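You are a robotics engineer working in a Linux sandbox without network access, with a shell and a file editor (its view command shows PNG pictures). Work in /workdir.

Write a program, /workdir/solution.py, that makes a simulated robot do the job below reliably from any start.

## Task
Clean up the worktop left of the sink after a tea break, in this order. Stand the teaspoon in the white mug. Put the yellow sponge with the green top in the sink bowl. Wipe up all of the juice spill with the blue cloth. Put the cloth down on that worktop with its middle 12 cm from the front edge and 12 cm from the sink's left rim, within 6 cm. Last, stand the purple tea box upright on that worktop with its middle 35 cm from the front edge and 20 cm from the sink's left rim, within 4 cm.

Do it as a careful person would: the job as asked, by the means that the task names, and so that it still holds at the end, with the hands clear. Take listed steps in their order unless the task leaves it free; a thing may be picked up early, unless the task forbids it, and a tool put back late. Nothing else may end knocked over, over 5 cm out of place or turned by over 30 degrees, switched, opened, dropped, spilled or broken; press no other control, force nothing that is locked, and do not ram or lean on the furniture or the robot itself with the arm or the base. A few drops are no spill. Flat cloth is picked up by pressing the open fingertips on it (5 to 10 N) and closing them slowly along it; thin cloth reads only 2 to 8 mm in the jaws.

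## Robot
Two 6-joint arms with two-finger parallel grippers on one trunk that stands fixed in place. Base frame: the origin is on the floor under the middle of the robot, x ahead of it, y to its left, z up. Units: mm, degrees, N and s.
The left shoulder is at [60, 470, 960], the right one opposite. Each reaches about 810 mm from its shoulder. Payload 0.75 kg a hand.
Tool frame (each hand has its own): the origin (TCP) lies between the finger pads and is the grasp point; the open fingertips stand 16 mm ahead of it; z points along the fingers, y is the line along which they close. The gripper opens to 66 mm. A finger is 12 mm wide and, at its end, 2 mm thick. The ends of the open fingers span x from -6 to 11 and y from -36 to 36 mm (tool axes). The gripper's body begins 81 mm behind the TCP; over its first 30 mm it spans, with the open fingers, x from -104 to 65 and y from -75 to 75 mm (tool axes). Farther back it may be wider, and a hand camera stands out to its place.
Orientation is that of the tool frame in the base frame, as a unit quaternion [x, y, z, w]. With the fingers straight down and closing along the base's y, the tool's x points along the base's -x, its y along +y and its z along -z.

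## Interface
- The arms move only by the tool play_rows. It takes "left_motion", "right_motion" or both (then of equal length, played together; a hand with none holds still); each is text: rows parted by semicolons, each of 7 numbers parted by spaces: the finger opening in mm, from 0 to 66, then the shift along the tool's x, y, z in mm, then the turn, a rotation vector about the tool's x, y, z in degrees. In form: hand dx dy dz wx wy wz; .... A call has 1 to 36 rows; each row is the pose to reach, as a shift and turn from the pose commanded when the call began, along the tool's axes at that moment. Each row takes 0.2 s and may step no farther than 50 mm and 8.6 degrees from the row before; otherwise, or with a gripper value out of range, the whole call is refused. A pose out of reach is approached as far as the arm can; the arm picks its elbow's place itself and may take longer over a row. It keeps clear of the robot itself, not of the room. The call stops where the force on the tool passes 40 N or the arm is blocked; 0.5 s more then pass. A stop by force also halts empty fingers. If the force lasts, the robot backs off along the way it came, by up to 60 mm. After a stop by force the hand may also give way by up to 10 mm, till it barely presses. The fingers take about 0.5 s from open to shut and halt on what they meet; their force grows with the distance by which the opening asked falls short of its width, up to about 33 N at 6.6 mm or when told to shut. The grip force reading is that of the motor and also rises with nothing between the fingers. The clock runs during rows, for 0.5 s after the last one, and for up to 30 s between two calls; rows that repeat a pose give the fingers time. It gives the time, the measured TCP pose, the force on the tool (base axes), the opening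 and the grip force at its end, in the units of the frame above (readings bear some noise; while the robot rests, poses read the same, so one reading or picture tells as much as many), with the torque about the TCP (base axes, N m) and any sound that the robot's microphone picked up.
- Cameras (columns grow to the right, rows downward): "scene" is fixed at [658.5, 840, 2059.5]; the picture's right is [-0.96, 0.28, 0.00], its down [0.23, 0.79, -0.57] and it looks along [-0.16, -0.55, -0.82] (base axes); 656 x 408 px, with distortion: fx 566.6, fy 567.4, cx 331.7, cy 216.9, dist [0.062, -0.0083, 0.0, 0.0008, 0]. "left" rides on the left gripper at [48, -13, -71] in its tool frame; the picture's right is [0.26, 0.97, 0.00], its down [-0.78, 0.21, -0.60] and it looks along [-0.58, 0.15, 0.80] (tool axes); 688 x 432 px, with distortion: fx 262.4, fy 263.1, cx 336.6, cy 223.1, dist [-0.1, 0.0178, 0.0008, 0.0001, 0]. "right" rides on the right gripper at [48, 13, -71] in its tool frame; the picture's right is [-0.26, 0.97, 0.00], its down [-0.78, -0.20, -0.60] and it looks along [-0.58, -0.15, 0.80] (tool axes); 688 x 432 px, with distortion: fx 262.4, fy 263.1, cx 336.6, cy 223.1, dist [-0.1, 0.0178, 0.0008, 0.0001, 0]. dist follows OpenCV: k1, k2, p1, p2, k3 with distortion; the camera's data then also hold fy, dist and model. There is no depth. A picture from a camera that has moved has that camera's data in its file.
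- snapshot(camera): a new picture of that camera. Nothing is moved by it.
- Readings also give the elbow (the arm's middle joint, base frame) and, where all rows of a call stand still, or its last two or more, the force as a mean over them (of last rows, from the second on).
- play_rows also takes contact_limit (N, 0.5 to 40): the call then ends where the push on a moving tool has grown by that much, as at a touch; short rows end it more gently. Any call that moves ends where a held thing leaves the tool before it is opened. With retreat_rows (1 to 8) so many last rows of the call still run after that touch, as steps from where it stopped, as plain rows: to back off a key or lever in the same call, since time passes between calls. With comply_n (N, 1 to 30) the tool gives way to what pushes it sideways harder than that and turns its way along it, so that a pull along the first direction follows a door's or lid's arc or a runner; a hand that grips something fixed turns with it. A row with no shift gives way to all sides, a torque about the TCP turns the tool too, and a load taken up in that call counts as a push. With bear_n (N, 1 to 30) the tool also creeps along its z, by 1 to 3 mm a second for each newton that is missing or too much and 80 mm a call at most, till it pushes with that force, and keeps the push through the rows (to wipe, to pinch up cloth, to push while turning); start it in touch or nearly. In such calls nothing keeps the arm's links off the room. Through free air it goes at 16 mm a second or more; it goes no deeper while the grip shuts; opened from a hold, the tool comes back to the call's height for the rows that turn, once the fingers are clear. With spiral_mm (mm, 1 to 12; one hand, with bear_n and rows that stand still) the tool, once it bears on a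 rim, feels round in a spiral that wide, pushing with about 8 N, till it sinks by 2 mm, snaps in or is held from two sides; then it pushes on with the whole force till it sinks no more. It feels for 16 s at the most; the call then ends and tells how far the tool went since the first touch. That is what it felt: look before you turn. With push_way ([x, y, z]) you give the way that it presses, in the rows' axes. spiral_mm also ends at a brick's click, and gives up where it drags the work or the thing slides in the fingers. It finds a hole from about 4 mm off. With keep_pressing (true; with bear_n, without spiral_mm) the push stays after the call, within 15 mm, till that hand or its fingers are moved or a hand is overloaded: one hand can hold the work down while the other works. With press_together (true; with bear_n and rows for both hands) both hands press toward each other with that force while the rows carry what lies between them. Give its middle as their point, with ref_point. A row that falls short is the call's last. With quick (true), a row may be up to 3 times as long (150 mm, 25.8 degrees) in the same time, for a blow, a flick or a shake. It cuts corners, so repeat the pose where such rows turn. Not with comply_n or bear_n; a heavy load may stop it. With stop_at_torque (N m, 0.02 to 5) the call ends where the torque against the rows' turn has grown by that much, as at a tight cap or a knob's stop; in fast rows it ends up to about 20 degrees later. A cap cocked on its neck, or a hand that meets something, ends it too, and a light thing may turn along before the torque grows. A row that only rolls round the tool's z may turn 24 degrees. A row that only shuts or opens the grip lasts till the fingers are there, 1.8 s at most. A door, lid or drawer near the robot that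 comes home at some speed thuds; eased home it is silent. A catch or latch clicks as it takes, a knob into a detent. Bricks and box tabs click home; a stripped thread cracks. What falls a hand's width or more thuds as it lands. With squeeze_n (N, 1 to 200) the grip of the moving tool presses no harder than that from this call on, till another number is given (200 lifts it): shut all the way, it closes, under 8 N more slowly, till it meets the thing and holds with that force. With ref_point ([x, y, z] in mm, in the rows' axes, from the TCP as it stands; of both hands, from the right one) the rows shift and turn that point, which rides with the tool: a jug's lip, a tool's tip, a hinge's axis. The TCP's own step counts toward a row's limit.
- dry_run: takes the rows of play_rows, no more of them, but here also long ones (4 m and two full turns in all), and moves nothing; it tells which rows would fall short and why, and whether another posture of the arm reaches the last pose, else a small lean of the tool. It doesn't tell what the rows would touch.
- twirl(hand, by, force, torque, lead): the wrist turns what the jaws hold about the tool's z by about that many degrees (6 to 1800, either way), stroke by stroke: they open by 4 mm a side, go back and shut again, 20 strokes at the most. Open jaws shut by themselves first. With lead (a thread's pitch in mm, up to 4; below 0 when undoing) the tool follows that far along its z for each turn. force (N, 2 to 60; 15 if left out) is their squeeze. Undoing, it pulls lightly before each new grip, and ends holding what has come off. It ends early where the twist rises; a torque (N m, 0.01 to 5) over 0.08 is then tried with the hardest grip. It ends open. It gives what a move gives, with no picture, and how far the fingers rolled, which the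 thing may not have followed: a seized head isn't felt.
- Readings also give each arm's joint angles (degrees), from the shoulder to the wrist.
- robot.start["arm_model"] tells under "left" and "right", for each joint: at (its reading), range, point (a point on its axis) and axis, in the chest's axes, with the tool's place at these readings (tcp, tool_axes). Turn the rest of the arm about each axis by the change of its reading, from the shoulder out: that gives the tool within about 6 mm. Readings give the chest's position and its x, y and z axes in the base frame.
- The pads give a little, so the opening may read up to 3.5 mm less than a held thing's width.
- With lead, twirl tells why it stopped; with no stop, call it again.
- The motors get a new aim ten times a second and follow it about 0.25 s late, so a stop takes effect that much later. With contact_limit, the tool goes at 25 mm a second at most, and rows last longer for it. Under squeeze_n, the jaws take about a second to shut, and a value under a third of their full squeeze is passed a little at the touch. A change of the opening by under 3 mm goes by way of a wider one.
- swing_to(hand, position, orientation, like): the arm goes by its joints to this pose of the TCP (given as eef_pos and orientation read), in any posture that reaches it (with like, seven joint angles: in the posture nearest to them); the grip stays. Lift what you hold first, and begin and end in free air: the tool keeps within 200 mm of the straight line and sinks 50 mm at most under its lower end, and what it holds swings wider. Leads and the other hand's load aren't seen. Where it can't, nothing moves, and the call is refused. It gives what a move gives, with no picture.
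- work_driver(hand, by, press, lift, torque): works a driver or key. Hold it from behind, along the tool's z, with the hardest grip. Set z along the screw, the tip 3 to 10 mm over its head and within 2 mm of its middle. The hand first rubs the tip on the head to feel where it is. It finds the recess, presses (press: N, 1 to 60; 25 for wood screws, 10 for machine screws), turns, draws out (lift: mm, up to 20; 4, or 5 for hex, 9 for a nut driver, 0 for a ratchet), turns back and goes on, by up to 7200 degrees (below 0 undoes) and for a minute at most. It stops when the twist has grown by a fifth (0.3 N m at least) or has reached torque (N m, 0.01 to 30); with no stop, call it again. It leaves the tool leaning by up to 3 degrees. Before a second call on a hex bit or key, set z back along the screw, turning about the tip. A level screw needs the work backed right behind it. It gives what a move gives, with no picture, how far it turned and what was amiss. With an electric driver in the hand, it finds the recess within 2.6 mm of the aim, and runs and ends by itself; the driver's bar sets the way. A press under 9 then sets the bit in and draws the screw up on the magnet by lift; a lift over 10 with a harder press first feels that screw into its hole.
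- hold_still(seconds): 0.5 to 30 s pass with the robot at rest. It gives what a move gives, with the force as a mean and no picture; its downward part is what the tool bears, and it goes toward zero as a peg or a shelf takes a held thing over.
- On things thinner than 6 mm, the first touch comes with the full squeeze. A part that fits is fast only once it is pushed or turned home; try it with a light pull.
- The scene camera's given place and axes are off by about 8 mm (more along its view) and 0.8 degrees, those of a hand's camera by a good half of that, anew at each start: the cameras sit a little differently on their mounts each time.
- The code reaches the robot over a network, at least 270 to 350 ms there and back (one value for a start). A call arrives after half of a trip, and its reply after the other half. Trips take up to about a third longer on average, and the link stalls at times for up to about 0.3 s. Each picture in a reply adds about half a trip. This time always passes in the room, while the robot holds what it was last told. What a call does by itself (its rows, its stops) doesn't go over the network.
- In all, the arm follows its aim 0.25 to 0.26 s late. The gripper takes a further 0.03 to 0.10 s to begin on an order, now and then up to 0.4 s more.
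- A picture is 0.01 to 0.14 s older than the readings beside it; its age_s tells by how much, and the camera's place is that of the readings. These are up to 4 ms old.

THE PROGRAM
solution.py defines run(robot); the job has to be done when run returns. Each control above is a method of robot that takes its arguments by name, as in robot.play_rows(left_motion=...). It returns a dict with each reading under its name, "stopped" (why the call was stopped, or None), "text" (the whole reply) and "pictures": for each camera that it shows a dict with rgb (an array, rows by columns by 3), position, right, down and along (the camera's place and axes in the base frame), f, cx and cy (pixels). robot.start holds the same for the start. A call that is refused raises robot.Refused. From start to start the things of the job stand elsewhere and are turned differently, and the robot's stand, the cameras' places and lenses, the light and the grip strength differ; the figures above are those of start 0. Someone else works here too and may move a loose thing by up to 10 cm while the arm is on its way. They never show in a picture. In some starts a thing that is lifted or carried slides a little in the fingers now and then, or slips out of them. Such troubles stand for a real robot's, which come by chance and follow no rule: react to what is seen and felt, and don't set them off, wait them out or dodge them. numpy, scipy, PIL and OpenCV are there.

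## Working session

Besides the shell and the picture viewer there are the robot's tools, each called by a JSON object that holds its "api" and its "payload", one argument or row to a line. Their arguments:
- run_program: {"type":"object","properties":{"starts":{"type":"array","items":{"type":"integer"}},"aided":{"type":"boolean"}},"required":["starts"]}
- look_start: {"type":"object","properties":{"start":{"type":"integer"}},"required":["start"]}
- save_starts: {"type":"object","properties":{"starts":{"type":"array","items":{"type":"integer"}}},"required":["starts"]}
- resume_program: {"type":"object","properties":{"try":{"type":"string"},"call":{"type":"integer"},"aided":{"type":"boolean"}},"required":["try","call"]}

Start 0 reads:
time_s: 0.0
left_eef_pos: [301.3, 186.2, 1090.2]
left_orientation: [0.001, 1.0, 0.004, -0.004]
left_ft_force: [-1.2, -1.4, 0.5]
left_torque: [-0.06, -0.1, 0.03]
left_gripper_width: 66.1
left_grip_force: 0.1
left_joint angles: [49.6, 3.3, 0.0, 80.2, 0.1, 97.2, 49.5]
left_elbow: [111.1, 411.8, 1256.5]
right_eef_pos: [344.9, -81.3, 1042.1]
right_orientation: [0.0, 1.0, -0.004, -0.003]
right_ft_force: [0.5, 1.6, -0.1]
right_torque: [-0.06, 0.03, 0.0]
right_gripper_width: 65.9
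right_grip_force: 0.0
right_joint angles: [53.8, 26.5, 0.0, 55.9, 0.0, 98.3, 53.7]
right_elbow: [171.9, -317.2, 1201.8]
chest position: [-0.0, -0.0, 959.9]
chest axes: [[1.0, 0.0, 0.0], [0.0, 1.0, 0.0], [0.0, 0.0, 1.0]]
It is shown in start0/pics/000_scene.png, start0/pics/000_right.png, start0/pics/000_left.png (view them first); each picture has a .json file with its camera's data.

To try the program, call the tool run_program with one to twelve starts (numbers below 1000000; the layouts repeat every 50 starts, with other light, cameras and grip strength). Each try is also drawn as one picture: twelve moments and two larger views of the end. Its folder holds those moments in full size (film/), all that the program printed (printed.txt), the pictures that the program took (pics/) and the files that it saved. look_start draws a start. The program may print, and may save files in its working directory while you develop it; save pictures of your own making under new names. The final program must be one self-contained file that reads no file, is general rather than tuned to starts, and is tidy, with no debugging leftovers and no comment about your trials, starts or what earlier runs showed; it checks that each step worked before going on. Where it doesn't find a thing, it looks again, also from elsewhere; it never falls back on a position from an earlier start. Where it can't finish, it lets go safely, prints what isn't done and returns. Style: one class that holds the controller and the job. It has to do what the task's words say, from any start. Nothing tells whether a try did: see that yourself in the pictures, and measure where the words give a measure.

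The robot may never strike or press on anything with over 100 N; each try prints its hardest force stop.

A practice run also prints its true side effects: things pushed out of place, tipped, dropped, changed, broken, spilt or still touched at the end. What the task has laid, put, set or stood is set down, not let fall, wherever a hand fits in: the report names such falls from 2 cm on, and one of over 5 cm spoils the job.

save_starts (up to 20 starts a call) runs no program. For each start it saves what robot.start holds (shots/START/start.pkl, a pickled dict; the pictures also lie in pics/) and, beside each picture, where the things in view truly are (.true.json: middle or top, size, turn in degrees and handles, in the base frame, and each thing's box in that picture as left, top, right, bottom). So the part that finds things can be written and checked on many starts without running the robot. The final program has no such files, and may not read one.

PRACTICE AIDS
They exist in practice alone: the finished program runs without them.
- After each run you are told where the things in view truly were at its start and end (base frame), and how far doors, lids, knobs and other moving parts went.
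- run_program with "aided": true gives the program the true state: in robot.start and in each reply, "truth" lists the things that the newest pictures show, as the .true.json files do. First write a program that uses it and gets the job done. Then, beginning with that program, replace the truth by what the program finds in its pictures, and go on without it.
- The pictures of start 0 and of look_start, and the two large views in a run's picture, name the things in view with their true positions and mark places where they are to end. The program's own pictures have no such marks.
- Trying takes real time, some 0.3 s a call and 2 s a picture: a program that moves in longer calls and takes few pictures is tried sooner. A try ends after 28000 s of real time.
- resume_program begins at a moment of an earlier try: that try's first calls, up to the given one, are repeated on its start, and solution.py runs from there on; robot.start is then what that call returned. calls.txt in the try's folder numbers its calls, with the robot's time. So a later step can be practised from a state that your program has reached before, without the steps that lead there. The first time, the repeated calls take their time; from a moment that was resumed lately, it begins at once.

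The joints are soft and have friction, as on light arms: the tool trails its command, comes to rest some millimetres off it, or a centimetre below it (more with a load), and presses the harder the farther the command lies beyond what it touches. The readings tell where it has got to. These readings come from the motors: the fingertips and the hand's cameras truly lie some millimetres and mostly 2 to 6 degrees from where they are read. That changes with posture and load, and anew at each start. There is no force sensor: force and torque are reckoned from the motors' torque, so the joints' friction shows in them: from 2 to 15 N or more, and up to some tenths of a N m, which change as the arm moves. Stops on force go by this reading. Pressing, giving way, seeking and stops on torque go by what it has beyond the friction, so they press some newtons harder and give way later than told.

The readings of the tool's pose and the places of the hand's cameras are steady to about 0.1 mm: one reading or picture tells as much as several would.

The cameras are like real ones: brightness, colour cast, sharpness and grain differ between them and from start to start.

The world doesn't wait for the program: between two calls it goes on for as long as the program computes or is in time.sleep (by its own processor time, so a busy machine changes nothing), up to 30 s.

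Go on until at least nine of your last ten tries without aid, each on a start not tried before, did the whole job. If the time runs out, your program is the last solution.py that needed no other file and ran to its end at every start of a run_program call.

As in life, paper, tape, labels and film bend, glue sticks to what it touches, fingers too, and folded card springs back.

```bash
cd /workdir; ls -laR . | head -50; cat start0/pics/*.json; nproc; free -g; python3 -c "import sys, numpy, scipy, cv2, PIL; print(sys.version, numpy.__version__, scipy.__version__, cv2.__version__, PIL.__version__)"; pip list 2>/dev/null
```

```text
.:
total 16
drwxr-xr-x  4 agent agent 4096 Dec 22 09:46 .
drwxr-xr-x 22 root  root  4096 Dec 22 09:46 ..
drwxr-xr-x  2 agent agent 4096 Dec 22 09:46 pics
drwxr-xr-x  3 agent agent 4096 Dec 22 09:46 start0

./pics:
total 8
drwxr-xr-x 2 agent agent 4096 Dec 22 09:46 .
drwxr-xr-x 4 agent agent 4096 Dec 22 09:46 ..

./start0:
total 12
drwxr-xr-x 3 agent agent 4096 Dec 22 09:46 .
drwxr-xr-x 4 agent agent 4096 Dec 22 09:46 ..
drwxr-xr-x 2 agent agent 4096 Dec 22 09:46 pics

./start0/pics:
total 988
drwxr-xr-x 2 agent agent   4096 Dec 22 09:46 .
drwxr-xr-x 3 agent agent   4096 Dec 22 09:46 ..
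-rw-r--r-- 1 agent agent    270 Jan  1  1970 000_left.json
-rw-r--r-- 1 agent agent 330885 Jan  1  1970 000_left.png
-rw-r--r-- 1 agent agent    271 Jan  1  1970 000_right.json
-rw-r--r-- 1 agent agent 332943 Jan  1  1970 000_right.png
-rw-r--r-- 1 agent agent    270 Jan  1  1970 000_scene.json
-rw-r--r-- 1 agent agent 320870 Jan  1  1970 000_scene.png
{"position": [253.7, 173.0, 1162.1], "right": [-0.2534, 0.9673, 0.0088], "down": [0.7811, 0.1992, 0.5918], "along": [0.5707, 0.1568, -0.806], "f": 262.4, "cx": 336.6, "cy": 223.1, "fy": 263.1, "dist": [-0.1, 0.0178, 0.0008, 0.0001, 0], "model": "radial", "age_s": 0.091}{"position": [297.8, -67.9, 1112.8], "right": [0.257, 0.9664, -0.0119], "down": [0.7789, -0.1998, 0.5946], "along": [0.5722, -0.1621, -0.804], "f": 262.4, "cx": 336.6, "cy": 223.1, "fy": 263.1, "dist": [-0.1, 0.0178, 0.0008, 0.0001, 0], "model": "radial", "age_s": 0.098}{"position": [658.5, 840.0, 2059.5], "right": [-0.9604, 0.2785, 0.0], "down": [0.2288, 0.7891, -0.5701], "along": [-0.1588, -0.5476, -0.8216], "f": 566.6, "cx": 331.7, "cy": 216.9, "fy": 567.4, "dist": [0.062, -0.0083, 0.0, 0.0008, 0], "model": "radial", "age_s": 0.092}2
               total        used        free      shared  buff/cache   available
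Mem:               3           0           3           0           0           3
Swap:              0           0           0
3.13.15 (main, Aug  5 2026, 12:25:43) [GCC 15.3.0] 2.3.5 1.16.1 4.12.0 12.3.0
```

View /workdir/start0/pics/000_scene.png

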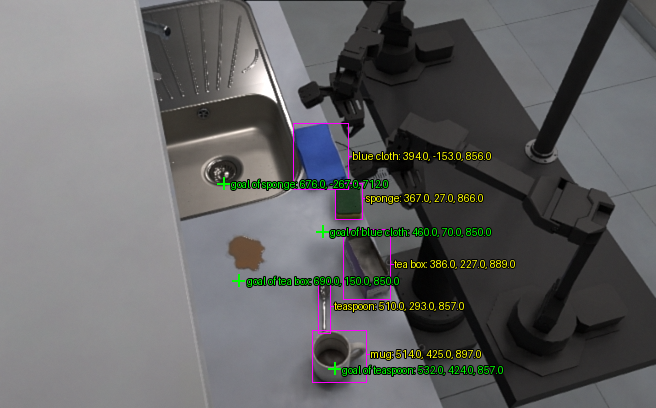

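View /workdir/start0/pics/000_right.png

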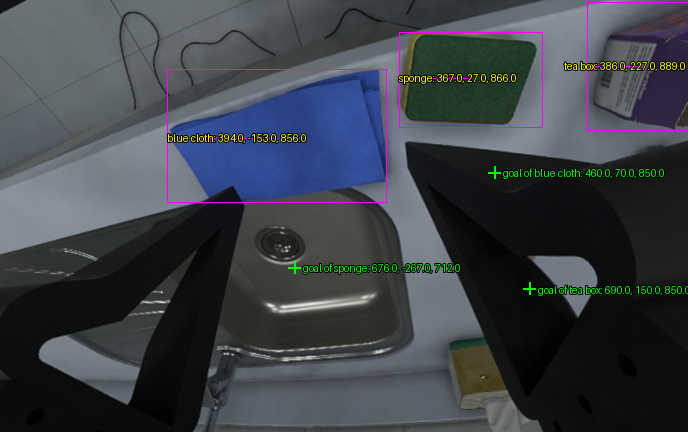

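View /workdir/start0/pics/000_left.png

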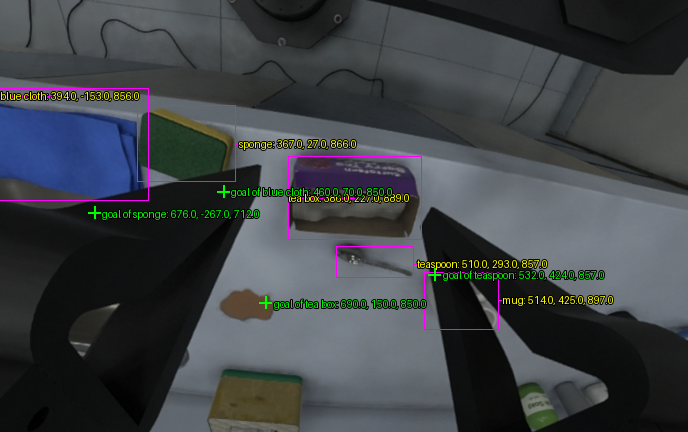

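{"api": "save_starts", "payload": {
  "starts": [0,1,2,3,4,5,6,7,8,9,10,11,12,13,14,15,16,17,18,19]
}}

```text
shots/0: start.pkl, pics/000_scene.true.json, pics/000_right.true.json, pics/000_left.true.json
shots/1: start.pkl, pics/000_scene.true.json, pics/000_right.true.json, pics/000_left.true.json
shots/2: start.pkl, pics/000_scene.true.json, pics/000_right.true.json, pics/000_left.true.json
shots/3: start.pkl, pics/000_scene.true.json, pics/000_right.true.json, pics/000_left.true.json
shots/4: start.pkl, pics/000_scene.true.json, pics/000_right.true.json, pics/000_left.true.json
shots/5: start.pkl, pics/000_scene.true.json, pics/000_right.true.json, pics/000_left.true.json
shots/6: start.pkl, pics/000_scene.true.json, pics/000_right.true.json, pics/000_left.true.json
shots/7: start.pkl, pics/000_scene.true.json, pics/000_right.true.json, pics/000_left.true.json
shots/8: start.pkl, pics/000_scene.true.json, pics/000_right.true.json, pics/000_left.true.json
shots/9: start.pkl, pics/000_scene.true.json, pics/000_right.true.json, pics/000_left.true.json
shots/10: start.pkl, pics/000_scene.true.json, pics/000_right.true.json, pics/000_left.true.json
shots/11: start.pkl, pics/000_scene.true.json, pics/000_right.true.json, pics/000_left.true.json
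shots/12: start.pkl, pics/000_scene.true.json, pics/000_right.true.json, pics/000_left.true.json
shots/13: start.pkl, pics/000_scene.true.json, pics/000_right.true.json, pics/000_left.true.json
shots/14: start.pkl, pics/000_scene.true.json, pics/000_right.true.json, pics/000_left.true.json
shots/15: start.pkl, pics/000_scene.true.json, pics/000_right.true.json, pics/000_left.true.json
shots/16: start.pkl, pics/000_scene.true.json, pics/000_right.true.json, pics/000_left.true.json
shots/17: start.pkl, pics/000_scene.true.json, pics/000_right.true.json, pics/000_left.true.json
shots/18: start.pkl, pics/000_scene.true.json, pics/000_right.true.json, pics/000_left.true.json
shots/19: start.pkl, pics/000_scene.true.json, pics/000_right.true.json, pics/000_left.true.json
```

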